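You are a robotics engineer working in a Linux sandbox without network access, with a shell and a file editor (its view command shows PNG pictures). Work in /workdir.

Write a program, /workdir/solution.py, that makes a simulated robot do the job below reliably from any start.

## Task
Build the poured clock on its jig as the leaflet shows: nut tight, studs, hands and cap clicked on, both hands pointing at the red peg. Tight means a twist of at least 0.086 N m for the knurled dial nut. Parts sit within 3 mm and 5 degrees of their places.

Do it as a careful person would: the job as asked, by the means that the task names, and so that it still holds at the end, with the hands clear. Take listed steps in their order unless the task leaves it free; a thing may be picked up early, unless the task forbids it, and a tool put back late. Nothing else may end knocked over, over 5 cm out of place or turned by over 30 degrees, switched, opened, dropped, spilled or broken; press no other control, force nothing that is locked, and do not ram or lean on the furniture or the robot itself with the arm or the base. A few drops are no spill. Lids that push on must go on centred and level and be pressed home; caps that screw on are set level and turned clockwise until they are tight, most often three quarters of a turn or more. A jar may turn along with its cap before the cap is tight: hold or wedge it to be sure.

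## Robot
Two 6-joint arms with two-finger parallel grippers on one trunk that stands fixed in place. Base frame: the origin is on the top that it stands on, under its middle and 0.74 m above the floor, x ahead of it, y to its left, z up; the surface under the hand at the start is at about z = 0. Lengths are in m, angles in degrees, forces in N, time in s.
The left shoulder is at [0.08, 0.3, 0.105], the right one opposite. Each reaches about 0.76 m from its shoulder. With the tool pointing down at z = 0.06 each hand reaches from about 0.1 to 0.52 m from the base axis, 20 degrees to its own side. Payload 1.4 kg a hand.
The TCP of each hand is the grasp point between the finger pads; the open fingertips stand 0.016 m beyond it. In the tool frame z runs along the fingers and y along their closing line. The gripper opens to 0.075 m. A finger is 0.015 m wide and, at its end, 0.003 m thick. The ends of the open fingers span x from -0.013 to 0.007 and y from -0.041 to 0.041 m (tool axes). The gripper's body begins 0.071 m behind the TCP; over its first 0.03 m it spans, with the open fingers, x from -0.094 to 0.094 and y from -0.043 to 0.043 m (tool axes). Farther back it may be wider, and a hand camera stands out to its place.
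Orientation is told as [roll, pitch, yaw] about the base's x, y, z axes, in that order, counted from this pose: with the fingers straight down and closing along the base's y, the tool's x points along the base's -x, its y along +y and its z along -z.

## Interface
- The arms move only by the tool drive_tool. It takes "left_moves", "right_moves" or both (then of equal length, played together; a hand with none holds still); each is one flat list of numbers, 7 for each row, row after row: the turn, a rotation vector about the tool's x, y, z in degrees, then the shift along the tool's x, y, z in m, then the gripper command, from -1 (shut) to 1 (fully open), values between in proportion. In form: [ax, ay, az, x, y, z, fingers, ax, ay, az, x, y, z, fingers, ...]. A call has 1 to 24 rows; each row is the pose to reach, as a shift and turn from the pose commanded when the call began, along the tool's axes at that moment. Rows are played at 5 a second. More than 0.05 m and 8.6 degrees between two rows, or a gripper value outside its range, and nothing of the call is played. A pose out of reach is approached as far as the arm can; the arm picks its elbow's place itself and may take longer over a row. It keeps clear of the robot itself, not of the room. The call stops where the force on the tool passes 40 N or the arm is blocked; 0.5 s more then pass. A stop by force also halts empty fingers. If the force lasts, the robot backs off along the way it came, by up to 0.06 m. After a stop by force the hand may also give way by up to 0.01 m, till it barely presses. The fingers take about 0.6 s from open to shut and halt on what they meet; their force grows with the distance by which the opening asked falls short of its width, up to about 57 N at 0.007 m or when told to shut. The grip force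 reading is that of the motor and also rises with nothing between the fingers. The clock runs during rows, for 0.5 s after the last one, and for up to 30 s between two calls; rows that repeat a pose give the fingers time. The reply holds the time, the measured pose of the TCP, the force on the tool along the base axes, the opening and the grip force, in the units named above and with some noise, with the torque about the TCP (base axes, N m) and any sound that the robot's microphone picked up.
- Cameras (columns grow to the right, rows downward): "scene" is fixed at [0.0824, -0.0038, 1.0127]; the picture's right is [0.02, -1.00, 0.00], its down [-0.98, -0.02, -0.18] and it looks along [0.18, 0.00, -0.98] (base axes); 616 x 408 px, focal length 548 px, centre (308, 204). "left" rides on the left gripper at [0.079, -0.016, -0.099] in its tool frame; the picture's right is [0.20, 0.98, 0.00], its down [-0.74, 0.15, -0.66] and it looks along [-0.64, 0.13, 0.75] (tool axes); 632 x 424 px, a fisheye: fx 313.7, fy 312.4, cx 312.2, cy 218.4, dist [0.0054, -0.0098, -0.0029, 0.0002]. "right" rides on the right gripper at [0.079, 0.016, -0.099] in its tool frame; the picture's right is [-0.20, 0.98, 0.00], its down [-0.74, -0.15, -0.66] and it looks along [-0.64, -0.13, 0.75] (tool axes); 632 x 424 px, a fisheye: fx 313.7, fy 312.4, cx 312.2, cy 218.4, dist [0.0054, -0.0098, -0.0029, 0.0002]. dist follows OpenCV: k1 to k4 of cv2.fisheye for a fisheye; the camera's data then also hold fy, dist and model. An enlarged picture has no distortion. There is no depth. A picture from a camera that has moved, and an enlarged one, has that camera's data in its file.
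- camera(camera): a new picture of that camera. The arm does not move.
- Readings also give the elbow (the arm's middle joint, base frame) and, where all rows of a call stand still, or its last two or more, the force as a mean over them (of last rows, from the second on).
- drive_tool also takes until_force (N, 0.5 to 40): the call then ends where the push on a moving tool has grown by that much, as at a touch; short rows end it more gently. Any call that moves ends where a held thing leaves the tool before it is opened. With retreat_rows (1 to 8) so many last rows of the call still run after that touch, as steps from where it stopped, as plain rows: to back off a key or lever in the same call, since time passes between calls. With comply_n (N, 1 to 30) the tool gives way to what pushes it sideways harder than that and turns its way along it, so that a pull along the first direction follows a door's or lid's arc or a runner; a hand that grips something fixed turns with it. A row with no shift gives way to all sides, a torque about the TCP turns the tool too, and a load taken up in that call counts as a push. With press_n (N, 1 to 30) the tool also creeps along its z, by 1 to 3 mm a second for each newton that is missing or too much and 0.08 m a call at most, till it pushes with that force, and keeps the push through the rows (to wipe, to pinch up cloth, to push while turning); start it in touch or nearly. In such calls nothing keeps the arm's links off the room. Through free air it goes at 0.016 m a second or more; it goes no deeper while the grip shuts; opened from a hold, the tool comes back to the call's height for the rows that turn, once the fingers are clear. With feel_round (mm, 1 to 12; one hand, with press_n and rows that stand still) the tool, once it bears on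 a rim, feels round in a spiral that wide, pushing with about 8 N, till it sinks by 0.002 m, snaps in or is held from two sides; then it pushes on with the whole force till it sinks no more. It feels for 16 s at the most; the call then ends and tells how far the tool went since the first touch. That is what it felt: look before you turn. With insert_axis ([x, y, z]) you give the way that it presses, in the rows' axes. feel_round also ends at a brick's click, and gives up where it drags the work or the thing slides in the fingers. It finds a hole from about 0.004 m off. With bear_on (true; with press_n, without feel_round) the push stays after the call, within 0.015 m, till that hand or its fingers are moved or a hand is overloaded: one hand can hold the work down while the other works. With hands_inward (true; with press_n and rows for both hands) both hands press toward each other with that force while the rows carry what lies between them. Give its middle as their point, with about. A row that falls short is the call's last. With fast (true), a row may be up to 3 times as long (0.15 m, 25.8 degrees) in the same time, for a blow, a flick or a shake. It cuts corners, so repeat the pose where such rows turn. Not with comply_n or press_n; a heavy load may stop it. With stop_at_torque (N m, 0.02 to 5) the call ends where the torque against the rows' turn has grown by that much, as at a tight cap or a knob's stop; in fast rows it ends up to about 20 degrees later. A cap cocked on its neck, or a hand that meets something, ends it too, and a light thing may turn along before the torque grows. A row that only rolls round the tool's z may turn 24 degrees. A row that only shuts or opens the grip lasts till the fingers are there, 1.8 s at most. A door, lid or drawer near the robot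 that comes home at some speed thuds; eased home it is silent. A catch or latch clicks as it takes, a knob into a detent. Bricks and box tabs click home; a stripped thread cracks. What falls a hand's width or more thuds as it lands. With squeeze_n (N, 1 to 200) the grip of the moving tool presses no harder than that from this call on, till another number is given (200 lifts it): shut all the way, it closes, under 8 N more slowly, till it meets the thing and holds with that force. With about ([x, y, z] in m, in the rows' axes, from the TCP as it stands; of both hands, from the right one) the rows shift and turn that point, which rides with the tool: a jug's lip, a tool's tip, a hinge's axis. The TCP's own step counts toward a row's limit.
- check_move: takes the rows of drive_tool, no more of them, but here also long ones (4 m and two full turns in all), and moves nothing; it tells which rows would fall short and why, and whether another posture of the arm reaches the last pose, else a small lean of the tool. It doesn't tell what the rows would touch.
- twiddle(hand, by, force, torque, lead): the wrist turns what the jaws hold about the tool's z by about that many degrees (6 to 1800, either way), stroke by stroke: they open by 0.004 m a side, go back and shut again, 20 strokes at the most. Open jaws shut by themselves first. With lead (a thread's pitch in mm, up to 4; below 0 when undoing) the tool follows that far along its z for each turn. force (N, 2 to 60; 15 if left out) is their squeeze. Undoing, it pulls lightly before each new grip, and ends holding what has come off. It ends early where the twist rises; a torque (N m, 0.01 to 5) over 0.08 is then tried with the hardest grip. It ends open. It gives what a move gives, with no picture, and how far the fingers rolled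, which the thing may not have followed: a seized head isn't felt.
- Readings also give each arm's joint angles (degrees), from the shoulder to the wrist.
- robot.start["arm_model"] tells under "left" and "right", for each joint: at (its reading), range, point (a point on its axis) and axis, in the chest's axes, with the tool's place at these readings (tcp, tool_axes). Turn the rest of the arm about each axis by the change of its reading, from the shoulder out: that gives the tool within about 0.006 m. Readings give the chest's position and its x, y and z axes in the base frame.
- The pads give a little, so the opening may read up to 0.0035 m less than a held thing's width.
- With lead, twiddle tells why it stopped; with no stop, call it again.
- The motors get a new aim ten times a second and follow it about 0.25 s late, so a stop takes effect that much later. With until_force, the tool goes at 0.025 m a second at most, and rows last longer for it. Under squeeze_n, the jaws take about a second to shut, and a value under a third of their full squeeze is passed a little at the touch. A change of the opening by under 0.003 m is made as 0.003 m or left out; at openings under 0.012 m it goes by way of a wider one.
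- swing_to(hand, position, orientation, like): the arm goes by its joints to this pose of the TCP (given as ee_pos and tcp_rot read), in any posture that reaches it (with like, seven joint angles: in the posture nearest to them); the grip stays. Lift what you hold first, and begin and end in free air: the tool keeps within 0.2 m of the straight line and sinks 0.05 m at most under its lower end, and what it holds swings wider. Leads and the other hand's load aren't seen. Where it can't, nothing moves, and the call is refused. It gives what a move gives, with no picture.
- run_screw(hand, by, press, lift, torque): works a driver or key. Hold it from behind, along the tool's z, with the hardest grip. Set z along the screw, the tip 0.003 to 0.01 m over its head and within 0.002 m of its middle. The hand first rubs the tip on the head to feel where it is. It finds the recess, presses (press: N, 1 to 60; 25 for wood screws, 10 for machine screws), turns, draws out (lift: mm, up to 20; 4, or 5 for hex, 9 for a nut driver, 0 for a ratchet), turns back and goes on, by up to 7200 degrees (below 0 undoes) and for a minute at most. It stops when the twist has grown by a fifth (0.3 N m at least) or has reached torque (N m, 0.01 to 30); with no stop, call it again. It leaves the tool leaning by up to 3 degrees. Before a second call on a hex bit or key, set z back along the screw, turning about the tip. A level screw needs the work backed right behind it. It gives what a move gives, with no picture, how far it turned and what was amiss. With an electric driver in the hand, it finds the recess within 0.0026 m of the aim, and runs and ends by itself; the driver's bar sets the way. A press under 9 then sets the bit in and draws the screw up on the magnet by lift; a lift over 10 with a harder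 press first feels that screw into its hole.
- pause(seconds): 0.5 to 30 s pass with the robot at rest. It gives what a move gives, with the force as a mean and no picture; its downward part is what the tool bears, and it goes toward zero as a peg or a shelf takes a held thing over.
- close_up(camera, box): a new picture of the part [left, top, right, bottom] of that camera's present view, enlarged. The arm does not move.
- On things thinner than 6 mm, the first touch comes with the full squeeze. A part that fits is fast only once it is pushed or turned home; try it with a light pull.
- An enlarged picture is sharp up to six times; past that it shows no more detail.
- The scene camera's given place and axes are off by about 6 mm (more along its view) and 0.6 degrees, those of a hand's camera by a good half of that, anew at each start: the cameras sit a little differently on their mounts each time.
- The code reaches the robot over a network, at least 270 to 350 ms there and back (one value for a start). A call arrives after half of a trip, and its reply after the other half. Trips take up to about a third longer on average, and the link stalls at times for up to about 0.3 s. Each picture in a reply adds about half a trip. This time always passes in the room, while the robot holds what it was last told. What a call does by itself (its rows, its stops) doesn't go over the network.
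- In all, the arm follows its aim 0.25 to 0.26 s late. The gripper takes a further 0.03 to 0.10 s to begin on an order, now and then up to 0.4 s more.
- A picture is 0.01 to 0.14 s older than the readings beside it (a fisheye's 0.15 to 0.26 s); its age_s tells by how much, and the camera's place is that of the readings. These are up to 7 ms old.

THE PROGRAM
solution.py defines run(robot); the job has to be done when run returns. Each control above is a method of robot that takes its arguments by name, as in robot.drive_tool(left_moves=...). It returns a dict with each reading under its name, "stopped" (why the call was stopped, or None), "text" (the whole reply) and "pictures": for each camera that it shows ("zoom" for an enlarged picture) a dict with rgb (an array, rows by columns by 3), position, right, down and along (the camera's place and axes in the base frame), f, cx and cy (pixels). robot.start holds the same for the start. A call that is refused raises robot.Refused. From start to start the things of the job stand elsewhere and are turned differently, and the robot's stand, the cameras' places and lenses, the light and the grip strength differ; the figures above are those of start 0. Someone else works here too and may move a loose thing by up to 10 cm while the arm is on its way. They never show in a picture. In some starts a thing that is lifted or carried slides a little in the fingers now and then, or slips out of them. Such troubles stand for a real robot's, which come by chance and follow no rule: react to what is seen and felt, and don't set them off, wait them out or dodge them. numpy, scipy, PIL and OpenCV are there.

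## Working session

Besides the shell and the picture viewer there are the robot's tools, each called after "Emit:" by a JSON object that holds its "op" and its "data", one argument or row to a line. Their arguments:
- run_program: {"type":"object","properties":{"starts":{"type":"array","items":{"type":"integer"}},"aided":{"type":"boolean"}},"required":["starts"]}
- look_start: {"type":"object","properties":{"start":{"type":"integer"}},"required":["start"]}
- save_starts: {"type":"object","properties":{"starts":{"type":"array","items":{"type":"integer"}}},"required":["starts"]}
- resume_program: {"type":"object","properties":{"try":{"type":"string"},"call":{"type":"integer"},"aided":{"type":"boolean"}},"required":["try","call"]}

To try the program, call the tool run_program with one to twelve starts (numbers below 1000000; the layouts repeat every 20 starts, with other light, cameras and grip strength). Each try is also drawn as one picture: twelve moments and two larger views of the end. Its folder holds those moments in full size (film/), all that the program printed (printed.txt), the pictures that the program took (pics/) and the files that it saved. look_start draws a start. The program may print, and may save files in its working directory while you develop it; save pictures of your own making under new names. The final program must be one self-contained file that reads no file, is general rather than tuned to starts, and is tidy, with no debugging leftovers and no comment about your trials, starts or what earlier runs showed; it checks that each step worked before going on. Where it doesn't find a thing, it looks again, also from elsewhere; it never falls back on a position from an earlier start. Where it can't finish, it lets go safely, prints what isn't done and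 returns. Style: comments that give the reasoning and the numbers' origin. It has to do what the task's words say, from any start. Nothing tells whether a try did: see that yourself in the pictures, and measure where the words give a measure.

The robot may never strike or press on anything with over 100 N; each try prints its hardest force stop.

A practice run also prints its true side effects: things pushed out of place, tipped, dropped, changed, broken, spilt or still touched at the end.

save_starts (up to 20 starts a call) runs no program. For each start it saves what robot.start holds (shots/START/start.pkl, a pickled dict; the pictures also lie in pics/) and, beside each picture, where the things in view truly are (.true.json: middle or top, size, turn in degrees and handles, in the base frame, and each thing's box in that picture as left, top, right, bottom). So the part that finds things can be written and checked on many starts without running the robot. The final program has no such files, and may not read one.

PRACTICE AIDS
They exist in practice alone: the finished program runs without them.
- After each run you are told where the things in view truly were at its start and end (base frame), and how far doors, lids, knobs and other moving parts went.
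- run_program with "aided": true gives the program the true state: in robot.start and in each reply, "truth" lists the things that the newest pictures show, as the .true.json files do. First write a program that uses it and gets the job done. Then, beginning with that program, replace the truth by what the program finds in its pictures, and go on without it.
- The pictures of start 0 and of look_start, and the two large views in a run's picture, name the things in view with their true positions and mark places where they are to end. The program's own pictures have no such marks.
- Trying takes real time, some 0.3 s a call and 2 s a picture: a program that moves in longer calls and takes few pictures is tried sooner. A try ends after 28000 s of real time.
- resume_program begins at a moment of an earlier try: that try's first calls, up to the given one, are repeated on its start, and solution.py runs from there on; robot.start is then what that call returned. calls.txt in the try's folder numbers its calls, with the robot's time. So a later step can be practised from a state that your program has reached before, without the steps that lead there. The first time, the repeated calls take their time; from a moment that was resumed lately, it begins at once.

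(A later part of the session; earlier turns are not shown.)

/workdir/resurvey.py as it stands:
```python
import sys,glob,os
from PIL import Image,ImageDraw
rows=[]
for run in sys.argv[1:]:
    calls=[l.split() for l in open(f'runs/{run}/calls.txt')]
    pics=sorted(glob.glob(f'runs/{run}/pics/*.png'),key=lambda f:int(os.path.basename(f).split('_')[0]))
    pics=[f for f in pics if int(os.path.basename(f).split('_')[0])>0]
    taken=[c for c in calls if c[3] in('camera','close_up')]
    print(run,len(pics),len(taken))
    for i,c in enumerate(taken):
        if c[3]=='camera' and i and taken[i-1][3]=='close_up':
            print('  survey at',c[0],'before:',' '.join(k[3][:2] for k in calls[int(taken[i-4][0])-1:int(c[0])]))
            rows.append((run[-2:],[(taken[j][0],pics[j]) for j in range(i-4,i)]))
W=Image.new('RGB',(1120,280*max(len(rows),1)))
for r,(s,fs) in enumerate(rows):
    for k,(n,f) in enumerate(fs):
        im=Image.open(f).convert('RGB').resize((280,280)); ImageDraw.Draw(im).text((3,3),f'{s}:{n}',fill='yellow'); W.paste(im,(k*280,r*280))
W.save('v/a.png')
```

```bash
cd /workdir && sed -n 985,1340p solution.py
```

```text
def view_pose(arm, x, y, z, yaw, lean, roll):
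    flip = -arm.side
    return Pose([x, flip * y, z], tool_axes(flip * yaw, lean, flip * roll))


def park(arm):
    arm.travel(view_pose(arm, 0.22, -0.42, 0.12, -30, 15, 0), FULL_OPENING)


def tour(cell):
    """Pictures of the whole table, by one arm after the other."""
    pictures = []
    for arm in sorted(cell.arms.values(), key=lambda arm: abs(arm.pose.p[1])):
        for view in SURVEY:
            arm.travel(view_pose(arm, *view), FULL_OPENING, shake=0.3)
            pictures.append(arm.picture())
        park(arm)
    return pictures


def calibrate(cell, pictures):
    """Calibrate both arms on the table's own marks, and put the pictures' cameras where they truly were."""
    own = {hand: [picture for picture in pictures if picture.hand == hand] for hand in HANDS}
    tracks = tracks_between(pictures, masks := {hand: hand_mask(own[hand]) for hand in HANDS})
    miss = adjust_bundle(pictures, {hand: arm.model for hand, arm in cell.arms.items()}, tracks)
    if miss > 1:  # SIFT places a point to about 0.2 pixels
        raise Trouble("the survey pictures do not agree")
    for hand, arm in cell.arms.items():
        arm.aim, arm.mask, arm.table = None, masks[hand], table_tint(own[hand], masks[hand])
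        # The TCP's reading is off by a constant millimetre or so, which the camera's given place does not share.
        system = np.vstack([np.c_[picture.read.R, np.eye(3)] for picture in own[hand]])
        offsets = np.concatenate([picture.given.p - picture.read.p for picture in own[hand]])
        arm.mount.p, arm.bias = np.split(np.linalg.lstsq(system, offsets, rcond=None)[0], 2)
        views = [Edges(arm.close_up(arm.pose @ [0, side * 0.0385, 0.01], 0.014)) for side in (1, -1)]
        tool = views[0].picture.tool
        score, fingers = refine(views, FINGER, tool, [0.1, 0.1, 0.1, 3, 3, 3], reaches=FAR_REACHES[1:])
        if score < SEEN:
            raise Trouble(f"the {hand} fingers are not seen")
        arm.fix = tool.inv() @ fingers
        for picture in own[hand]:
            picture.tool = picture.pose @ arm.eye.inv()


# ---------------------------------------------------------------- finding things

# Colours as log brightness, log red/green and log green/blue, counted from the table's own colour, which takes
# out the light and the camera's cast. Each entry: the mean as measured in pictures, and a generous spread.
TINT = np.array([[1 / 3, 1 / 3, 1 / 3], [1, -1, 0], [0, 1, -1]], np.float32)
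WOOD = (-0.28, 0.19, 0.17), (0.35, 0.08, 0.09)
GREY = (0.15, -0.10, -0.18), (0.35, 0.06, 0.08)
WHITE = (0.65, -0.10, -0.16), (0.35, 0.07, 0.10)
BLACK = (-1.05, -0.09, -0.21), (0.40, 0.08, 0.12)
RED = (-0.50, 0.86, -0.06), (0.50, 0.30, 0.20)
BLUE = (-0.05, -0.70, -0.40), (0.45, 0.35, 0.20)
YELLOW = (-0.02, 0.08, 0.86), (0.30, 0.12, 0.25)
BRASS = (-0.55, 0.13, 0.70), (0.45, 0.12, 0.28)


class Kind:
    """A kind of thing: how it looks, how it can rest and how it is held (mm, degrees, N).

    cut: the height in its own frame whose section shows best from above; level: about where that lies over the table.
    hold: its width between the pads, the fingertips' height over its underside, and the squeeze.
    period: the turn after which it looks the same (0: it is round).
    mark: a colour and points that have it, where the outline leaves open which way it faces.
    rest: the height at which it always lies; tilts: the angles at which it can also come to rest;
    falls: those in which a fall can leave it looking quite different, as the movement on an edge and its shaft's tip.
    """

    def __init__(self, name, shape, colour, cut, level, hold=(0, 0, 0), period=0, mark=None, rest=None,
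                 tilts=(), falls=(), count=1):
        self.name, self.shape, self.colour, self.cut, self.level = name, shape, colour, cut * MM, level * MM
        self.width, self.tips, self.squeeze = hold[0] * MM, hold[1] * MM, hold[2]
        self.period, self.mark, self.rest, self.tilts, self.falls, self.count = period, mark, rest, tilts, falls, count
        self.middle = UP * shape.bounds[:, 2].mean()

    def resting(self, place, R):
        """The pose with these axes in which it rests on place, its middle straight above."""
        return Pose(place - flat(R @ self.middle, (self.shape.points @ R[2]).min()), R)


PEG_MARK = RED, [(PEG_RADIUS, 0, z) for z in range(26, 44, 3)]
RACK_MARK = WOOD, [(x, y, 17.5) for x in (-90, -70) for y in range(-40, 110, 10)]
RING_MARK = RED, [np.array([PEG_RADIUS, 0, 5]) + 5.8 * heading(angle) for angle in range(0, 360, 45)]
# The washer is rubber and is squeezed lightly; what gets pressed home is held hard, so that it does not slide.
KINDS = {kind.name: kind for kind in [
    Kind("jig", JIG, WOOD, 17, 18, period=360, mark=PEG_MARK, rest=0),
    Kind("board", BOARD, GREY, 8, 12, period=360, mark=RACK_MARK, rest=0),
    Kind("face", FACE, BLUE, 4, 36, (25.5, 2.2, 35), period=360, mark=RING_MARK, rest=31),
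    Kind("movement", MOVEMENT, BLACK, 13, 18, (56, 4, 30), period=90, falls=[90, 120]),
    Kind("washer", WASHER, RED, 3, 18, (28, 0.4, 10), falls=[50, 80]),
    Kind("minute hand", MINUTE, YELLOW, 1, 18, (15, 2.5, 45), period=360),
    Kind("hour hand", HOUR, YELLOW, 1, 18, (15, 2.5, 45), period=360),
    Kind("nut", NUT, BRASS, 7, 12, (21.6, 2, 30), tilts=[90], falls=[90]),
    Kind("stud", STUD, WHITE, 4, 18, (14, 2, 45), tilts=[48, 90, 180], count=4),
    Kind("cap", CAP, BLACK, 5, 12, (12.2, 2, 45), tilts=[90, 180])]}
DIAL = Kind("face", FACE, BLUE, 4, 43, period=360, mark=RING_MARK, rest=38)  # the face as it lies on the jig


class Thing:
    """A thing and where it is."""

    def __init__(self, kind, pose, floor=0.0, shape=None):
        self.kind, self.shape, self.pose = kind, shape or kind.shape, pose
        self.floor = floor  # the height of what it rests on
        self.held = None  # its pose in the tool frame while it is held

    @property
    def middle(self):
        return self.pose @ self.kind.middle


def tilt_of(pose):
    return float(np.degrees(np.arccos(np.clip(pose.R[2, 2], -1, 1))))


def quarter_of(pose):
    """The tilt in whole quarter turns; up to 55 degrees the hand can lean far enough to take a thing as upright."""
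    return 0 if tilt_of(pose) < 55 else 90 if tilt_of(pose) < 135 else 180


def gaps(points, things):
    """How far each point lies from the table and from the things, up to 12 mm."""
    nearest = np.array(np.minimum(points[..., 2], 0.012))
    for thing in things:
        local, (low, high) = thing.pose.inv() @ points, thing.shape.bounds
        near = np.all((local > low - 0.012) & (local < high + 0.012), -1)
        if near.any():
            nearest[near] = np.minimum(nearest[near], thing.shape.distance(local[near]))
    return nearest


def floors_at(kind, place, things):
    """The heights of the surfaces on which this kind could rest at place."""
    if kind.rest is not None:
        return [kind.rest * MM]
    radius = -kind.shape.bounds[0, 0] * (1.3 if kind.shape is MOVEMENT else 0.6)
    spots = flat(place) + radius * np.array([np.zeros(3)] + [heading(angle) for angle in range(0, 360, 30)])
    heights = np.arange(-0.25, 60, 0.5) * MM
    solid = gaps(spots[:, None] + heights[:, None] * UP, things) < 0
    return np.unique((solid * (heights + 0.25 * MM)).max(1))


def rack_holes(board):
    return [board.pose @ (np.array([x, y, 17.5]) * MM) for x, y in RACK_HOLES]


def upright_poses(kind, place, R, things):
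    """The poses in which this kind could stand on place: a stud may also have its stem in a hole of the rack."""
    holes = [hole for thing in things if thing.shape is BOARD and kind.shape is STUD for hole in rack_holes(thing)]
    return [kind.resting(place, R)] + [Pose(place) for hole in holes if length(hole - place) < 6 * MM]


CELL = 1.5 * MM
GRID = np.stack(np.meshgrid(np.arange(0.07, 0.50, CELL), np.arange(-0.58, 0.52, CELL), [0.0], indexing="ij"), -1)[:, :, 0]


def tints(picture):
    return np.log(picture.rgb.astype(np.float32) + 8) @ TINT.T


def likeness(tint, colour):
    mean, spread = np.array(colour, np.float32)
    return np.exp(-0.5 * (((tint - mean) / spread) ** 2).sum(-1))


def table_tint(pictures, mask):
    """The table fills most of the ground that one hand's survey pictures show, so its tint is their median."""
    seen = [(tints(picture), picture.project(GRID[::4, ::4])) for picture in pictures]
    return np.median(np.vstack([sample(tint, pixels)[sample(mask, pixels) > 0] for tint, pixels in seen]), 0)


class Overview:
    """Plain pictures from several places, taken together.

    roofs: faces, which hide what lies under their rim; astray: the kinds of which one may have fallen.
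    Whatever is derived from a picture is large, so it is made when it is needed rather than kept.
    """

    def __init__(self, pictures, arms, roofs, astray):
        self.pictures, self.arms, self.roofs, self.astray = pictures, arms, [face.middle for face in roofs], astray
        self.edges = functools.lru_cache(8)(Edges)

    def sight(self, picture, points):
        """The pixels of an (n, m, 3) array of points, and a weight for how well the picture shows them."""
        pixels, away = picture.project(points).astype(np.float32), points - picture.pose.p
        in_view = cv2.remap(self.arms[picture.hand].mask, pixels, None, cv2.INTER_NEAREST)
        weight = in_view * (away[..., 2] / np.sum(away ** 2, -1)) ** 2
        for roof in self.roofs:
            crossing = picture.pose.p + away * (roof[2] - picture.pose.p[2]) / away[..., 2:]
            weight *= (points[..., 2] > roof[2] - 4 * MM) | (np.linalg.norm(crossing - roof, axis=-1) > FACE_RADIUS)
        return pixels, weight.astype(np.float32)

    def votes(self, points, colour):
        """How far the pictures agree that each point has this colour (0 to 1); a lone far sight counts little."""
        total, weights = 0.0, 2.0
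        for picture in self.pictures:
            pixels, weight = self.sight(picture, points)
            total += weight * sample(likeness(tints(picture) - self.arms[picture.hand].table, colour), pixels)
            weights += weight
        return total / weights

    def candidates(self, kind, level, shade):
        """Poses at which the kind's colour, darker by shade, fills its outline and stops there, with that contrast."""
        votes = self.votes(GRID + UP * level, (np.subtract(kind.colour[0], [shade, 0, 0]), kind.colour[1]))
        band = 5 * MM
        half = int((np.linalg.norm(kind.shape.points[:, :2], axis=1).max() + band) / CELL) + 1
        patch = GRID[:2 * half + 1, :2 * half + 1] - GRID[half, half] + UP * kind.cut
        turns = [turn(UP * yaw) for yaw in np.arange(0, 1 if kind.shape is FACE else kind.period or 1, 5)]
        best, which, found = np.full(votes.shape, -1.0), np.zeros(votes.shape, int), []
        for index, R in enumerate(turns):
            distance = kind.shape.distance(patch @ R)
            inside, around = distance < 0, (distance > CELL) & (distance < band)
            contrast = cv2.filter2D(votes, -1, (inside / inside.sum() - around / around.sum()).astype(np.float32))
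            best, which = np.maximum(best, contrast), np.where(contrast > best, index, which)
        for _ in range(kind.count + 3):
            peak = np.unravel_index(best.argmax(), best.shape)
            found.append((float(best[peak]), Pose(GRID[peak] + UP * level, turns[which[peak]])))
            best[np.linalg.norm(GRID - GRID[peak], axis=-1) < max(0.7 * half * CELL, 0.011)] = -1
        return [(contrast, pose) for contrast, pose in found if contrast > 0.4 * found[0][0] or contrast > 0.2]

    def facing(self, kind, pose):
        """The pose turned so that the kind's mark lies where its colour shows."""
        colour, points = kind.mark
        turns = np.arange(0, 360, 2 if kind.shape is FACE else 180)
        poses = [pose @ Pose(R=turn(UP * yaw)) for yaw in turns]
        marks = np.array([turned @ (np.array(points) * MM) for turned in poses])
        return poses[self.votes(marks, colour).mean(1).argmax()]

    def fallen(self, kind, views, pose):
        """The (score, pose) at any height and slant: after a slip a part may lean on whatever it has met."""
        reaches = FAR_REACHES if kind.shape in (FACE, MOVEMENT) else FAR_REACHES[3:]
        for _ in range(3):
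            pose = refine(views, kind.shape, pose, [8, 8, 3, 8, 8, 8], reaches=reaches)[1]
            pose = self.facing(kind, pose) if kind.mark else pose
        score, pose = refine(views, kind.shape, pose, [3] * 6)
        return score * ((pose @ kind.shape.points)[:, 2].min() > -5 * MM), pose  # no part of it is under the table

    @staticmethod
    def tumbled(kind, views, place):
        """The likeliest steep poses of a part that only gets into them by a fall."""
        fits, reaches = [], FAR_REACHES[1:6] if kind.shape is MOVEMENT else FAR_REACHES[3:7]
        for yaw, tilt in itertools.product(range(0, 360, 20), kind.falls):
            pose = kind.resting(place, turn(UP * yaw) @ turn([0, tilt, 0]))
            pose = pose.moved(flat(place - pose @ (UP * kind.cut)))
            fits.append(refine(views, kind.shape, pose, [6, 6, 8, 8, 8, 5], reaches=reaches))
        return [pose for _, pose in sorted(fits, key=lambda entry: -entry[0])[:3]]

    def outlined(self, kind, rough, floors):
        """The score and the thing that fit the five best pictures, given a rough pose and what it may rest on."""
        weights = np.ravel([self.sight(picture, rough.p[None, None])[1] for picture in self.pictures])
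        views = [self.edges(self.pictures[i]) for i in np.argsort(-weights)[:5] if weights[i] > 0]
        heights = floors_at(kind, rough.p, floors)
        guesses = [(pose, z) for z in heights for pose in upright_poses(kind, flat(rough.p, z), rough.R, floors)]
        slant = 4 * (kind.shape is MOVEMENT)  # it is wide enough to lean on the board's edge, by about 9 degrees
        if slant and len(heights) > 1:
            guesses += [(kind.resting(flat(rough.p, heights[0]), turn(9 * heading(way)) @ rough.R), heights[0])
                        for way in range(0, 360, 45)]
        spread = [slant, slant, 5 * bool(kind.period), 5, 5, 0.3 + slant]
        fits = sorted(((*refine(views, kind.shape, pose, spread), z) for pose, z in guesses), key=lambda entry: -entry[0])
        score, pose, z = fits[0]
        if kind in self.astray and (kind.falls or not kind.tilts):
            starts = [start for _, start, _ in fits[:3]]
            if score < 0.55:
                starts += self.tumbled(kind, views, flat(rough.p, heights[0]))
            free_score, free = max((self.fallen(kind, views, start) for start in starts), key=lambda entry: entry[0])
            if free_score > max(score + 0.12, 0.45):
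                return free_score, Thing(kind, free, z)
        level = min((guess.p[2] for guess, _ in guesses), key=lambda height: abs(height - pose.p[2]))
        if tilt_of(pose) < 3 and abs(level - pose.p[2]) < 4 * MM:
            pose = Pose(flat(pose.p, level), turn(UP * bearing(pose.R[:, 0])))
        return score, Thing(kind, pose, z)

    def find(self, kind, known, floors, levels):
        """Things of this kind beside the known ones, likeliest first: by colour, then by their outlines.

        levels: the (height, shade) at which to search.
        """
        found = []
        for level in levels:
            for contrast, rough in self.candidates(kind, *level):
                if kind.mark:
                    rough = self.facing(kind, Pose(flat(rough.p, kind.rest * MM), rough.R))
                score, thing = self.outlined(kind, rough, floors)
                found.append((score + contrast, thing))
        things = []
        for score, thing in sorted(found, key=lambda entry: -entry[0]):
            alike = [other for other in known + things if other.kind.colour is kind.colour]
            cut = thing.pose @ (UP * kind.cut)
            column = np.array([flat(cut, z) for z in np.arange(max(cut[2] - 3 * MM, 2 * MM), cut[2] + 0.02, 2 * MM)])
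            if score > 0.35 and gaps(column, alike).min() > MM:
                things.append(thing)
        return things


class Posture:
    """Fits a part that can tumble to a steep and a flat close-up. A verdict is (evidence, both scores, pose)."""

    def __init__(self, thing, views, hidden_by):
        self.kind, self.views, self.hidden_by = thing.kind, views, hidden_by
        self.shape = CAP_ENDS if thing.shape is CAP else thing.shape
        self.place = flat(thing.middle, thing.floor)

    def tipped(self, tilt):
        yaws = range(0, 360 if tilt % 180 else 1, 15)
        return [self.kind.resting(self.place, turn(UP * yaw) @ turn([0, tilt, 0])) for yaw in yaws]

    def verdict(self, poses, free=False):
        """free: the tilt is fitted too, and the flat view tells how far along the steep one's line of sight it lies."""
        steep, low = self.views
        spread = [8 * free, 8 * free, 10, 3, 3, 0]
        score, pose = fit(steep, self.shape, poses, 10 * MM, spread, self.hidden_by)
        sight = unit(pose.p - steep.picture.pose.p)
        along = [pose.moved(sight * way * MM) for way in (range(-12, 13, 3) if free else [0])]
        low_score, other = fit(low, self.shape, along, (2.5 if free else 4) * MM, spread[:5] + [1.5], self.hidden_by)
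        evidence = (explained(steep, self.shape, score, pose, self.hidden_by)
                    + explained(low, self.shape, low_score, other, self.hidden_by))
        for edges, fitted in ((steep, pose), (low, other)):
            # The cap's outline is nearly the same either way up, so a bore that should be in sight counts for much.
            if self.shape is CAP_ENDS and unit(fitted.p - edges.picture.pose.p) @ fitted.R[:, 2] > 0.35:
                bore_score, _ = refine([edges], BORE, fitted, [0, 0, 0, 0.2, 0.2, 0.2], reaches=FAR_REACHES[-3:])
                evidence += 200 * (bore_score - SEEN)
        if free:
            ways = np.linalg.lstsq(np.c_[sight, unit(low.picture.pose.p - other.p)], other.p - pose.p, rcond=None)[0]
            pose = pose.moved(sight * ways[0])
        return evidence, score, low_score, pose

    def on_floor(self, things):
        """The best verdict among the ways in which it rests on a level floor."""
        choices = [[pose] for pose in upright_poses(self.kind, self.place, np.eye(3), things)]
        for poses in map(self.tipped, self.kind.tilts):
            choices += [poses[i:i + 4] for i in range(0, len(poses), 4)]
        return max(map(self.verdict, choices), key=lambda verdict: verdict[0])

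    def anyhow(self):
        """The best verdict at any tilt and height, as it may lean on something or be caught in a hole."""
        poses = [pose for tilt in range(0, 181, 15) for pose in self.tipped(tilt)]
        likely = []
        for edges in self.views:
            fits = [refine([edges], self.shape, pose, [10, 10, 10, 3, 3, 0], self.hidden_by, FAR_REACHES[3:])
                    for pose in search(edges, self.shape, poses, 13 * MM, self.hidden_by)[:40]]
            fits.sort(key=lambda entry: -explained(edges, self.shape, *entry, self.hidden_by))
            likely += [self.kind.resting(self.place, pose.R) for _, pose in fits[:5]]
        return max((self.verdict([pose], free=True) for pose in likely + poses[:1]), key=lambda verdict: verdict[0])


# ---------------------------------------------------------------- choosing a grip

YAWS = range(-180, 180, 15)
TIP_CORNERS = np.array([[TIP_NEAR, 0, TIP_Z], [TIP_FAR, 0, TIP_Z]])
# For turning a part over: the point of the pads that takes it, and the middle of the round side that they take.
PAD, WAIST = TIP_CORNERS.mean(0) - 2.7 * MM * UP, 3.9 * MM * UP
```

```bash
cd /workdir && sed -n 1340,1900p solution.py
```

```text
@functools.lru_cache(None)
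def hand_points(opening):
    """Points on the fingers' edges and ends, close enough not to miss a pin, on the camera and on the body's far side."""
    points = []
    for up in np.r_[0, 2, 4:54:3, 54:70.1:1.5] * MM:
        far, thickness = finger_section(up)
        rim = (far, TIP_NEAR) if up > 0.02 else np.linspace(far, TIP_NEAR, 4 + int(up / 0.005))
        points += [(x, side * (opening / 2 + out), TIP_Z - up) for x in rim for side in (1, -1)
                   for out in np.linspace(0, thickness, 2 + int(thickness / 0.007))]
    points += [(x, y, z) for x, _, z in GRIPPER[3:5] for y in np.linspace(-0.03, 0.03, 13)]
    points += [(-0.096, y, z) for y in np.linspace(-0.043, 0.043, 13) for z in np.arange(-0.11, -0.055, 0.004)]
    return np.array(points)


def tips_at(point, yaw, lean):
    """The tool pose whose fingertips cross the upright through point, with their lower corner level with it."""
    R = tool_axes(yaw, lean)
    near, far = TIP_CORNERS @ R.T
    crossing = far + (near - far) * (0.5 + 0.43 * np.sin(np.radians(lean)))
    return Pose(point - flat(crossing, min(near[2], far[2])), R)


def off_floor(pose, floor):
    """The tool pose, raised as far as the fingertips need to clear a floor."""
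    return pose.moved(UP * max(floor + 1.2 * MM - (pose @ TIP_CORNERS)[:, 2].min(), 0))


def upright_grips(thing):
    """(cost, tool pose, opening) of the grips in which an upright thing can be mounted.

    A lean of 16 degrees suits the arms' reach best. A hand's hub sits firmly between the pads only at multiples of
    45 degrees to its blade; the fingers should keep off the blade, and the camera should see it.
    """
    kind = thing.kind
    if thing.shape is FACE:
        yield from face_grips(thing)
        return
    yaws = {0: dict.fromkeys(YAWS, 0), 90: dict.fromkeys(range(0, 360, 90), 0),
            360: {-45: 0, 0: 0.3, 45: 0.8, 135: 1, -135: 1, 180: 1, 90: 3, -90: 3}}[kind.period]
    for yaw, lean in itertools.product(yaws, (16, 8, 24, 0, 32, -12)):
        cost = abs(lean - 16) / 6 + yaws[yaw]
        for extra, gap in ((0, 12 * MM), (3, 7 * MM)):
            yield cost + extra, thing.pose @ tips_at(UP * kind.tips, yaw, lean), kind.width + gap


def face_grips(face):
    """The face is far wider than the jaws. One fingertip's corner goes into a stud hole, the other takes the rim."""
    lean, opening, depth = 35, 31 * MM, 5 * MM - face.kind.tips
    slope = np.tan(np.radians(lean))
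    for hole, side in itertools.product(range(0, 360, 90), (90, -90)):
        R = tool_axes(hole + side, lean)
        # The corner is shifted so that the part of it that dips under the surface lies in the middle of the hole.
        corner = (heading(hole) * (0.062 + opening / 2) + UP * face.kind.tips
                  - heading(hole + side) * depth * (1 / slope - slope) / 2)
        yield 0, face.pose @ Pose(corner - R @ TIP_CORNERS[0], R), opening


def centred(thing, tool, pose):
    """A gripped thing's pose, shifted into the middle between the pads; only the face is not held round its axis."""
    across = tool.R[:, 1]
    return pose.moved(across * (across @ (tool.p - pose @ WAIST)) * (thing.shape is not FACE))


def pad_grips(thing, yaws, leans):
    """(cost, tool pose, opening) of grips that take a thing round its waist, however it rests."""
    for yaw, lean, (cost, gap) in itertools.product(yaws, leans, ((0, 12 * MM), (3, 7 * MM))):
        R = tool_axes(yaw, lean)
        yield cost, off_floor(Pose(thing.pose @ WAIST - R @ PAD, R), thing.floor), thing.kind.width + gap


def turning_grips(thing, back=(-32, -28, -24, -20), forth=(36, 40, 44, 48)):
    """Grips from which leaning the hand the other way turns the thing toward upright.

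    The fingers' far corners touch the table at a lean of -37 degrees, and the camera at 52.
    """
    if thing.shape in POINTERS:  # its blade has to swing down and under the hub
        return list(pad_grips(thing, [bearing(thing.pose.R[:, 0])], forth))
    if tilt_of(thing.pose) > 135:
        return list(pad_grips(thing, YAWS, (*back, *forth)))
    top = bearing(thing.pose.R[:, 2])
    return [*pad_grips(thing, [top], back), *pad_grips(thing, [top + 180], forth)]


def carrying_grips(thing):
    """Grips that only have to move a thing. The jaws swing a lying one round if they meet it askew."""
    if thing.kind.period and quarter_of(thing.pose) == 0:
        return upright_grips(thing)
    along = thing.pose.R[:, 0 if thing.shape in POINTERS else 2]
    yaws = bearing(along) + np.array([0, 180]) if thing.kind.period else YAWS
    return [(cost + 6 * abs(grip.R[:, 1] @ thing.pose.R[:, 2]), grip, opening)
            for cost, grip, opening in pad_grips(thing, yaws, (0, 16, -16, -24, -32))]


def cheapest(options):
    """The options whose first entry, their cost, is finite, in order of that cost."""
    return sorted((option for option in options if option[0] < np.inf), key=lambda option: option[0])


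class Planner:
    """Rates the poses of one arm among the things as they stand now."""

    def __init__(self, arm, things):
        self.arm, self.things, self.costs, self.reachable = arm, things, {}, {}

    @staticmethod
    def key(pose):
        return (*np.round(pose.p / (2 * MM)), *np.round(pose.R[:, :2].ravel() * 30))

    def cost(self, pose, opening):
        """0 with 4 mm of room and 10 degrees to every joint's limit, more with less, infinite without."""
        key = (*self.key(pose), opening)
        if key not in self.costs:
            self.costs[key] = np.inf
            # The fingertips are meant to be near their floor, so their room is taken 4 mm higher. The rest of
            # the hand is not, and it is given twice the room.
            points = hand_points(opening)
            tips = points[:, 2] > TIP_Z - 0.012
            touching, higher = gaps(np.array([pose @ points, pose @ points + 4 * MM * UP]), self.things)
            room = min(higher[tips].min(), touching[~tips].min() / 2 + MM)
            if touching.min() > 0 and room > 0.8 * MM and touching[points[:, 2] < -0.02].min() > 3 * MM:
                slack = min(self.arm.slack(pose), self.arm.slack(pose.moved(UP * 0.025)))
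                twist = wrap(bearing(np.cross(pose.R[:, 1], UP)) - bearing(self.arm.outward(pose.p)))
                # The robot holds the camera about 50 mm off the arm's upright axis.
                inward = max(0.075 - min(length(self.arm.outward(p)) for p in pose @ GRIPPER), 0)
                if slack > 1 and (covered := length(self.arm.aside(pose))) < 0.029:
                    self.costs[key] = (2 * max(4 - room / MM, 0) + 0.3 * max(10 - slack, 0) + abs(twist) / 90
                                       + 150 * (inward + covered))
        return self.costs[key]

    def can_reach(self, pose):
        key = self.key(pose)
        if key not in self.reachable:
            self.reachable[key] = self.arm.can_reach(pose)
        return self.reachable[key]

    def plan(self, thing, grips, goals):
        """The cheapest (grip, opening, goal, tool pose there) that is clear at both ends, or None.

        goals gives (cost, pose of the thing) for each way that the thing may be held.
        """
        starts = [(extra + self.cost(grip, opening), grip, opening) for extra, grip, opening in grips]
        best, least = None, np.inf
        for cost, grip, opening in cheapest(starts):
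            held = grip.inv() @ thing.pose
            for more, goal in cheapest(goals(held) if cost < least else []):
                if cost + more >= least:
                    break
                end = goal @ held.inv()
                total = cost + more + self.cost(end, thing.kind.width + LET_GO)
                if total < least - 0.1 and self.can_reach(grip) and self.can_reach(end):
                    best, least = (grip, opening, goal, end), total
        return best


# ---------------------------------------------------------------- the things on the table

class Bench:
    """Keeps track of the things, and finds, turns and takes the loose ones."""

    def __init__(self, cell):
        self.cell = cell
        self.fixed = []  # the jig, the board and what is mounted
        self.loose = {}  # by name: the sightings, likeliest first
        self.keep_out = []
        self.astray = set()  # the kinds of which one has been gripped but is not on its seat
        self.stand = None  # where the face last lay level
        self.awkward = []  # places at which no useful grip was found
        self.doubtful = []  # places of sightings that have come to nothing
        pictures = tour(cell)
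        calibrate(cell, pictures)
        self.sort_out(pictures)

    def mounted(self, name):
        return [thing for thing in self.fixed if thing.kind.name == name]

    def others(self, thing=None):
        """All things but this one, without the unlikely sightings."""
        likely = [other for name, seen in self.loose.items() for other in seen[:KINDS[name].count - len(self.mounted(name))]]
        return [other for other in self.fixed + likely if other is not thing]

    def hiding(self, thing):
        return [other for other in self.others(thing) if other.kind.name != "board" or thing.floor > 0]

    def follow(self, overview, kind):
        """Find the jig or the board. If it has been moved since it was last seen, what is mounted has gone along."""
        riders = [thing for thing in self.fixed if (thing.shape is BOARD) == (kind.shape is BOARD)]
        seen = overview.find(kind, [], [], [(kind.level, 0)])[:1]
        if not riders:
            self.fixed += seen
            return
        before = self.mounted(kind.name)[0].pose
        fits = [overview.outlined(kind, pose, []) for pose in [before] + [thing.pose for thing in seen]]
        score, now = fits[-1] if fits[-1][0] > fits[0][0] + 0.05 else fits[0]
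        if score < CHANCE and kind is DIAL:
            raise Lost("the clock is not seen to sit on its jig")
        if score > CHANCE and length(flat(now.pose.p - before.p)) > 3 * MM:
            angle = bearing(now.pose.R[:, 0]) - bearing(before.R[:, 0])
            motion = about(before.p, UP * angle).moved(flat(now.pose.p - before.p))
            for thing in riders:
                thing.pose = motion @ thing.pose

    def sort_out(self, pictures):
        """Find all that is not mounted yet. Once the face is on, it hides the jig and is looked for in its stead."""
        overview, self.loose = Overview(pictures, self.cell.arms, self.cell.roofs, self.astray), {}
        for kind in (DIAL if self.mounted("face") else KINDS["jig"], KINDS["board"]):
            self.follow(overview, kind)
        for name, kind in KINDS.items():
            if kind.width and len(self.mounted(name)) < kind.count:
                # What has slipped from the fingers may lie on the clock, or on the table in the shade.
                levels = [(kind.level, 0)] + [(0.048 if self.mounted("face") else 0.037, 0)] * (kind in self.astray)
                levels += [(0.006, 0.45)] * (kind.shape not in (FACE, MOVEMENT))
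                floors = [other for other in self.others() if other.kind.rest is not None] + self.mounted("movement")
                self.loose[name] = overview.find(kind, self.others(), floors, levels)
        self.keep_out = [Thing(None, Pose(flat(arm.model.point[0])), shape=FOOT) for arm in self.cell.arms.values()]
        for board in self.mounted("board"):
            self.keep_out.append(Thing(None, Pose([(board.pose @ BOARD.points)[:, 0].max(), 0, 0]), shape=BEYOND))

    def look_round(self):
        self.sort_out(tour(self.cell))

    def the(self, name):
        """The jig, the board or a part that is mounted."""
        if not self.mounted(name):
            self.look_round()
        if not self.mounted(name):
            raise Trouble(f"the {name} is nowhere to be seen")
        return self.mounted(name)[0]

    def planner(self, arm, thing):
        return Planner(arm, self.others(thing) + self.keep_out)

    def use(self, hand):
        """This arm, with the other one out of its way."""
        other = self.cell.arms["left" if hand == "right" else "right"]
        if other.side * other.pose.p[1] < 0.35:
            park(other)
        return self.cell.arms[hand]

    # ------------------------------------------------------------ looking

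    def look(self, arm, things, margin):
        """A close-up of as much of the things as lies near the hand."""
        if arm.load is not None:
            arm.load.pose = arm.pose @ arm.load.held
        points = np.vstack([thing.pose @ thing.shape.points for thing in things])
        distance = np.linalg.norm(points - arm.pose.p, axis=1)
        return Edges(arm.close_up(points[distance < max(0.085, np.percentile(distance, 20))], margin + 2 * MM))

    def spot(self, arm, thing, reach, sure=False, yaws=(0,)):
        """Measure a resting thing anew and return the score. Unless it is sure to be there, it is lost if it is not seen."""
        edges, tilted = self.look(arm, [thing], reach), tilt_of(thing.pose) > 0.01
        aslant = tilted and not thing.kind.tilts
        # In a flat view, a slight error of the camera's height would pass for a long shift along the floor.
        grazing = unit(edges.picture.pose.p - thing.pose.p)[2] < 0.3
        spread = [2 * aslant, 2 * aslant, 3 * bool(thing.kind.period or tilted), 3, 3, 1.0 * (aslant or grazing)]
        poses = [about(thing.pose.p, UP * yaw) @ thing.pose for yaw in yaws]
        score, pose = fit(edges, thing.shape, poses, reach, spread, self.hiding(thing))
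        if score < SEEN and not sure:
            raise Lost(f"the {thing.kind.name} is not where it was seen")
        if score > CHANCE:
            thing.pose = pose
        return score

    def face_toward(self, arm, thing, lean, beyond=0.0):
        """Bring the camera to a clear view of a thing; the more the hand leans, the flatter is the view.

        beyond: how far the fingertips stand past the thing, so that they hide less of it.
        """
        planner = self.planner(arm, thing)
        over, views = flat(thing.middle, (thing.pose @ thing.shape.points)[:, 2].max() + 0.015), []
        for yaw, other_lean, lift in itertools.product(YAWS, range(-16, 45, 12), (0, 0.025)):
            pose = tips_at(over + heading(yaw) * beyond + UP * lift, yaw, other_lean)
            sight = np.linspace(over - 0.018 * UP, pose @ arm.eye.p, 40)[3:]
            hidden = gaps(sight, planner.things).min() < 2 * MM
            views.append((abs(other_lean - lean) / 6 + 12 * hidden + 120 * lift + planner.cost(pose, 0.05), pose))
        view = next((pose for _, pose in cheapest(views) if arm.can_reach(pose)), None)
        if view is None:
            raise Lost(f"the {thing.kind.name} is out of reach")
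        arm.travel(view, FULL_OPENING if thing.kind.width > 0.025 else 0.05)

    def posture(self, arm, thing):
        """Find how a part rests that can tumble. A view from above places it; a flat one shows which end is up."""
< truncated lines 284-311 >
..., 3, 3, 1], self.hiding(hand)) for pose in guesses]
        score, pose = max(fits, key=lambda entry: entry[0])
        if score > SEEN:
            hand.pose = pose

    def examine(self, arm, thing):
        """Go and see in close-ups whether a sighting is true, and how the thing rests."""
        kind = thing.kind
        if kind.tilts:
            self.posture(arm, thing)
        else:
            self.face_toward(arm, thing, 8)
            if thing.shape in POINTERS and kind in self.astray:
                self.way_up(arm, thing)
            self.spot(arm, thing, 10 * MM, yaws=(0, -5, 5) if kind.period else (0,))
        if any(length(flat(other.middle - thing.middle)) < 0.7 * kind.width for other in self.mounted(kind.name)):
            raise Lost(f"that {kind.name} is mounted already")
        if thing.shape is FACE and (self.stand is None or tilt_of(thing.pose) < 0.01):
            self.stand = thing.pose

    def locate(self, name):
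        """The arm for a thing of this name, and the thing as it rests now; looks round again if none is seen."""
        def doubt(thing):
            return sum(length(thing.middle - place) < 0.01 for place in self.doubtful)
        for _ in range(3):
            for thing in sorted(self.loose[name], key=doubt):
                arm = self.use("left" if thing.pose.p[1] > 0.14 or name == "face" else "right")
                try:
                    self.examine(arm, thing)
                    return arm, thing
                except Lost:
                    self.loose[name].remove(thing)
            self.look_round()
        raise Trouble(f"the {name} is nowhere to be seen")

    def look_at_seat(self, kind, seat, top):
        """A part that slips over its seat may drop onto its pin, up to top above the seat: too high for a survey.

        Returns the part if it is seen there.
        """
        arm, thing = self.use("right"), Thing(kind, seat.moved(UP * top / 2))
        self.face_toward(arm, thing, 20)
        edges = self.look(arm, [thing], top / 2)
        poses = [about(seat.p, UP * yaw) @ seat.moved(UP * z) for z in np.arange(0, top, MM)
                 for yaw in (range(-42, 43, 3) if kind.period else [0])]
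        slant = 3 * (not kind.tilts)
        score, thing.pose = fit(edges, kind.shape, poses, 2 * MM, [slant, slant, 3, 1, 1, 1], self.fixed)
        if score < 0.5:
            return None
        thing.floor = (thing.pose @ kind.shape.points)[:, 2].min()
        elsewhere = [other for other in self.loose[kind.name] if length(flat(other.pose.p - seat.p)) > kind.width]
        self.loose[kind.name] = [thing] + elsewhere
        return thing

    def count_as_mounted(self, thing):
        self.fixed.append(thing)
        self.astray.discard(thing.kind)
        return thing

    def check_hold(self, arm, edges=None, hidden_by=()):
        """Measure how the load sits in the fingers. If it has slid, it has gone down and swung about the pads."""
        thing = arm.load
        edges = edges or self.look(arm, [thing], 4 * MM)
        tool = edges.picture.tool
        before, across = centred(thing, tool, tool @ thing.held), unit(flat(tool.R[:, 1]))
        frame, spread = np.column_stack([np.cross(across, UP), across, UP]), [1.5, 1.5, 1, 0.4, 0.3, 0.3]
        score, pose = refine([edges], thing.shape, before, spread, hidden_by, frame=frame)
        if thing.shape in POINTERS:  # a hand can also spin, which only its blade shows
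            spun = [refine([edges], thing.shape, pose @ Pose(R=turn(UP * spin)), spread, hidden_by, frame=frame)
                    for spin in range(-18, 19, 3)]
            score, pose = max(spun, key=lambda entry: explained(edges, thing.shape, *entry, hidden_by))
        if score < 0.68 + 0.07 * bool(thing.kind.period):
            slid = [(about(tool @ PAD, swing * across) @ pose).moved(-UP * drop * MM)
                    for swing in range(-30, 31, 6) for drop in np.arange(-2, 7, 0.5)]
            fits = [refine([edges], thing.shape, start, spread, hidden_by, frame=frame)
                    for start in search(edges, thing.shape, slid, 0, hidden_by)[:3]]
            if thing.kind.period:  # the face also sags and a hand rolls, which moves their far edges a long way
                loose = [3, 3, 2, 1, 1, 3] if thing.shape is FACE else [3, 3, 3, 1, 0.3, 1]
                fits.append(refine([edges], thing.shape, before, loose, hidden_by, FAR_REACHES, frame))
            other_score, other = max(fits, key=lambda entry: entry[0], default=(0, pose))
            if other_score > max(score + (0.04 if thing.kind.period else 0.1), SEEN):
                score, pose = other_score, other
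        thing.held = tool.inv() @ pose
        thing.pose = tool @ thing.held

    # ------------------------------------------------------------ taking and leaving

    def grip(self, arm, thing, grip, opening, square=True):
        """Shut the fingers on the thing, looking at it again on the way down. square: the pads meet it squarely."""
        kind, local = thing.kind, thing.pose.inv() @ grip
        hover = 8 * MM + min((thing.pose @ thing.shape.points)[:, 2].max() - (grip @ TIP_CORNERS)[:, 2].min(), 0.014)
        aside = arm.aside(grip)
        arm.travel(grip.moved(UP * hover + aside), opening, shake=0.3)
        self.spot(arm, thing, 5 * MM, sure=aside.any())  # the face's rim may hide it from here
        grip = thing.pose @ local
        arm.go(grip.moved(UP * (hover - 3 * MM) + aside), shake=0.3)
        arm.go(grip.moved(-UP * 0.5 * MM), stride=2 * MM, touch=True, shake=0.3)
        if arm.pose.p[2] < grip.p[2] - 0.8 * MM:  # from so low a grip the fingertips would meet the seat first
            arm.go(grip.moved(UP * (grip.p[2] - arm.pose.p[2] - 0.5 * MM)), touch=True, shake=0.3)
        if arm.pose.p[2] - grip.p[2] > 2.2 * MM:
            arm.blocked.append(grip)
            raise Lost(f"the fingers do not get down to the {kind.name}")
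        self.astray.add(kind)
        arm.set_fingers(0, 7, squeeze_n=kind.squeeze)
        if not -5 * MM < arm.width - kind.width < 4 * MM:
            arm.set_fingers(opening, 4)
            arm.blocked.append(grip)
            self.doubtful.append(thing.middle)
            raise Lost(f"the fingers have missed the {kind.name}")
        thing.pose = centred(thing, arm.pose, thing.pose)
        # The pads give by about 1 mm; a small part that keeps them wider apart and looks wrong has swung round.
        if square and self.spot(arm, thing, 2 * MM, sure=True) < SEEN and kind.tilts and arm.width > kind.width - 0.6 * MM:
            arm.set_fingers(opening, 4)
            raise Stuck(f"the {kind.name} is pinched askew")
        arm.load, thing.held = thing, arm.pose.inv() @ thing.pose

    def take(self, arm, thing, grip, opening, square=True):
        self.grip(arm, thing, grip, opening, square)
        self.loose[thing.kind.name].remove(thing)
        arm.go(arm.pose.moved(UP * 0.014 + arm.aside(arm.pose)), stride=3.5 * MM)
        if square:
            self.check_hold(arm)

    def release(self, arm):
        """Stop pressing, open the fingers a little and rise off the thing."""
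        thing = arm.load
        arm.go(arm.pose, touch=True)
        thing.pose, arm.load = arm.pose @ thing.held, None
        arm.set_fingers(0.031 if thing.shape is FACE else thing.kind.width + LET_GO, 4)
        arm.go(arm.pose.moved(UP * 0.022), stride=6 * MM)

    def clear_places(self, arm, thing):
        """The places nearest to a thing that are level and bare all round it, and where a hand can lean any way."""
        places, things = GRID[::20, ::20].reshape(-1, 3), self.others(thing) + self.keep_out
        places = [p for p in places if 0.19 < length(arm.outward(p)) < 0.33 and -0.48 < p[1] * -arm.side < 0.02
                  and p[0] > 0.12 and length(p) > 0.175 and all(length(p - spot) > 0.04 for spot in self.awkward)]
        size = min(np.linalg.norm(thing.shape.points[:, :2], axis=1).max(), 0.04) + 0.016  # a blade may overhang
        around, found = np.array([heading(angle) * size * part for angle in YAWS for part in (0.3, 0.65, 1)]), []
        for place in sorted(places, key=lambda p: length(p - thing.pose.p)):
            for z in (0, BOARD.blocks[0][2]):
                discs = np.array([flat(place, level) + around for level in (z - MM, z + MM, DIAL.level - MM)])
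                under, *over = gaps(discs, things)
                if np.min(over) > 0 > under.max():
                    found.append(flat(place, z))
        return found[:10]

    def resting_goals(self, arm, thing, tilt, planner):
        """For Planner.plan: poses in which to set a thing down, so that it settles at this tilt.

        A stud stands safely only in the rack. Anything that is still to be turned needs room for the next grip.
        """
        kind = thing.kind
        if kind.shape is FACE:  # it goes back on its stand, turned a good way toward the peg
            missing = bearing(self.the("jig").pose.R[:, 0]) - bearing(self.stand.R[:, 0])
            return lambda held: [(abs(wrap(missing - angle)) / 20, about(self.stand.p, UP * angle) @ self.stand)
                                 for angle in YAWS]
        holes = [hole for hole in rack_holes(self.the("board")) if gaps(hole + 4 * MM * UP, self.others(thing)) > 2 * MM]
        in_rack = kind.shape is STUD and tilt == 0
        places = holes if in_rack else self.clear_places(arm, thing)
        # From up to so many degrees a thing tips back into place. A clock hand does so from its blade's tip, which
        # holds the fingers high enough to lean far back.
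        steepest = 76 if kind.shape in POINTERS else 50 if kind.shape is MOVEMENT else 27
        leans = range(-60 if kind.shape in POINTERS else -32, 49, 4)

        @functools.lru_cache(None)
        def next_cost(index, top):
            lying = Thing(kind, kind.resting(places[index], turn(UP * top) @ turn([0, tilt, 0])), places[index][2])
            return min([20] + [planner.cost(grip, opening) for _, grip, opening in turning_grips(lying, [-28], [44])])

        def goals(held):
            misses = {lean: abs(tilt_of(Pose(R=tool_axes(0, lean)) @ held) - tilt) for lean in leans}
            for lean, yaw in itertools.product(sorted(misses, key=lambda a: misses[a] + abs(a) / 50)[:5], YAWS):
                R = tool_axes(yaw, lean) @ held.R
                top = round(bearing(-R[:, 0] if kind.shape in POINTERS else R[:, 2]) / 15) * 15
                for index, place in enumerate(places if misses[lean] < steepest else ()):
                    goal = kind.resting(place, R)
                    if in_rack:  # the stem in the hole, and the head's lower edge on the rack
                        goal = Pose(place + flat(2.5 * MM * R[:, 2], 7 * MM * length(R[:2, 2])), R)
                    later = next_cost(index, top) if tilt == (180 if kind.shape in POINTERS else 90) else 0
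                    yield misses[lean] / 2 + later, off_floor(goal @ held.inv(), place[2]) @ held
        return goals

    def set_down(self, arm, goal, end):
        """Leave the load at a resting goal, with the tool at end; it becomes the first sighting of its kind."""
        thing = arm.load
        end = end.moved(flat(goal @ thing.kind.middle - end @ thing.held @ thing.kind.middle))
        arm.travel(end.moved(UP * 8 * MM), shake=0.3)
        arm.go(end.moved(-UP * MM), stride=1.5 * MM, touch=True, shake=0.3)
        if thing.shape is STUD and tilt_of(goal) < 45:
            circle(arm, end.moved(-UP * MM))
        self.release(arm)
        foot = min(thing.shape.points, key=lambda point: point @ goal.R[2])
        thing.floor = min(floors_at(thing.kind, thing.middle, self.fixed), key=lambda z: abs(z - (goal @ foot)[2]))
        if not thing.kind.tilts and tilt_of(goal) < 80:  # it tips onto its underside, about its lowest point
            R = turn(UP * bearing(np.cross(thing.pose.R[:, 1], UP)))
            thing.pose = Pose(flat(thing.pose @ foot - R @ foot, thing.floor), R)
        self.loose[thing.kind.name].insert(0, thing)

    def put_away(self):
        """Let go of whatever is held; a loose thing is set down at a clear place."""
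        for arm in self.cell.arms.values():
            if arm.load in self.fixed:
                self.release(arm)
            elif arm.load is not None:
                thing = arm.load
                arm.go(*arm.route(arm.pose)[:3])
                planner = self.planner(arm, thing)
                for tilt in (quarter_of(arm.pose @ thing.held), 0, *thing.kind.tilts):
                    ends = [(cost + planner.cost(end := goal @ thing.held.inv(), thing.kind.width + LET_GO), goal, end)
                            for cost, goal in self.resting_goals(arm, thing, tilt, planner)(thing.held)]
                    place = next((place for _, *place in cheapest(ends) if planner.can_reach(place[1])), None)
                    if place:
                        self.set_down(arm, *place)
                        break
                else:
                    raise Trouble(f"there is no place to put the {thing.kind.name} down")

    def fetch(self, name, seats):
        """Take a thing in a grip that suits one of the seats; returns the arm and that seat.

        A thing that has tumbled is turned a quarter at a time: taken with the hand leaning one way, and set down
        with it leaning the other way. A thing in a tight spot is first carried to a clear one.
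        """
        for _ in range(8):
            arm, thing = self.locate(name)
            planner, tilt, square = self.planner(arm, thing), quarter_of(thing.pose), True
            if tilt == 0:
                plan = planner.plan(thing, upright_grips(thing), lambda held: [(0, seat) for seat in seats])
                if plan:
                    self.take(arm, thing, *plan[:2])
                    return arm, plan[2]
            else:
                goal_tilt = 0 if thing.shape in POINTERS else tilt - 90
                plan = planner.plan(thing, turning_grips(thing), self.resting_goals(arm, thing, goal_tilt, planner))
            if not plan:
                self.awkward.append(flat(thing.middle))
                square = abs(thing.pose.R[2, 2]) > 0.95
                for goal_tilt in [tilt] + [90] * (not square):
                    plan = plan or planner.plan(thing, carrying_grips(thing),
                                                self.resting_goals(arm, thing, goal_tilt, planner))
            if not plan:
                self.doubtful.append(thing.middle)
                raise Lost(f"there is no way to grip the {name} as it is seen")
            self.take(arm, thing, *plan[:2], square)
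            self.set_down(arm, *plan[2:])
        raise Trouble(f"the {name} does not come to stand upright")


def circle(arm, pose):
    """Rub round in a spiral from 3 mm out to the middle: a part that rests on a rim drops in on the way."""
    arm.go(*[pose.moved(heading(90 * row) * 3 * MM * (1 - row / 22)) for row in range(23)], touch=True)
```

```bash
cd /workdir && python3 resurvey.py 079_start92
```

```text
079_start92 244 244
  survey at 330 before: cl ch ch ch ch ch ch dr dr dr cl dr dr dr cl dr cl dr dr dr ca
  survey at 627 before: cl ch dr cl dr dr ch dr cl ch dr cl dr dr ca
  survey at 807 before: cl ch dr cl ch dr cl ch dr cl dr dr ca
  survey at 978 before: cl ch ch dr cl ch dr cl ch dr cl dr dr ca
```

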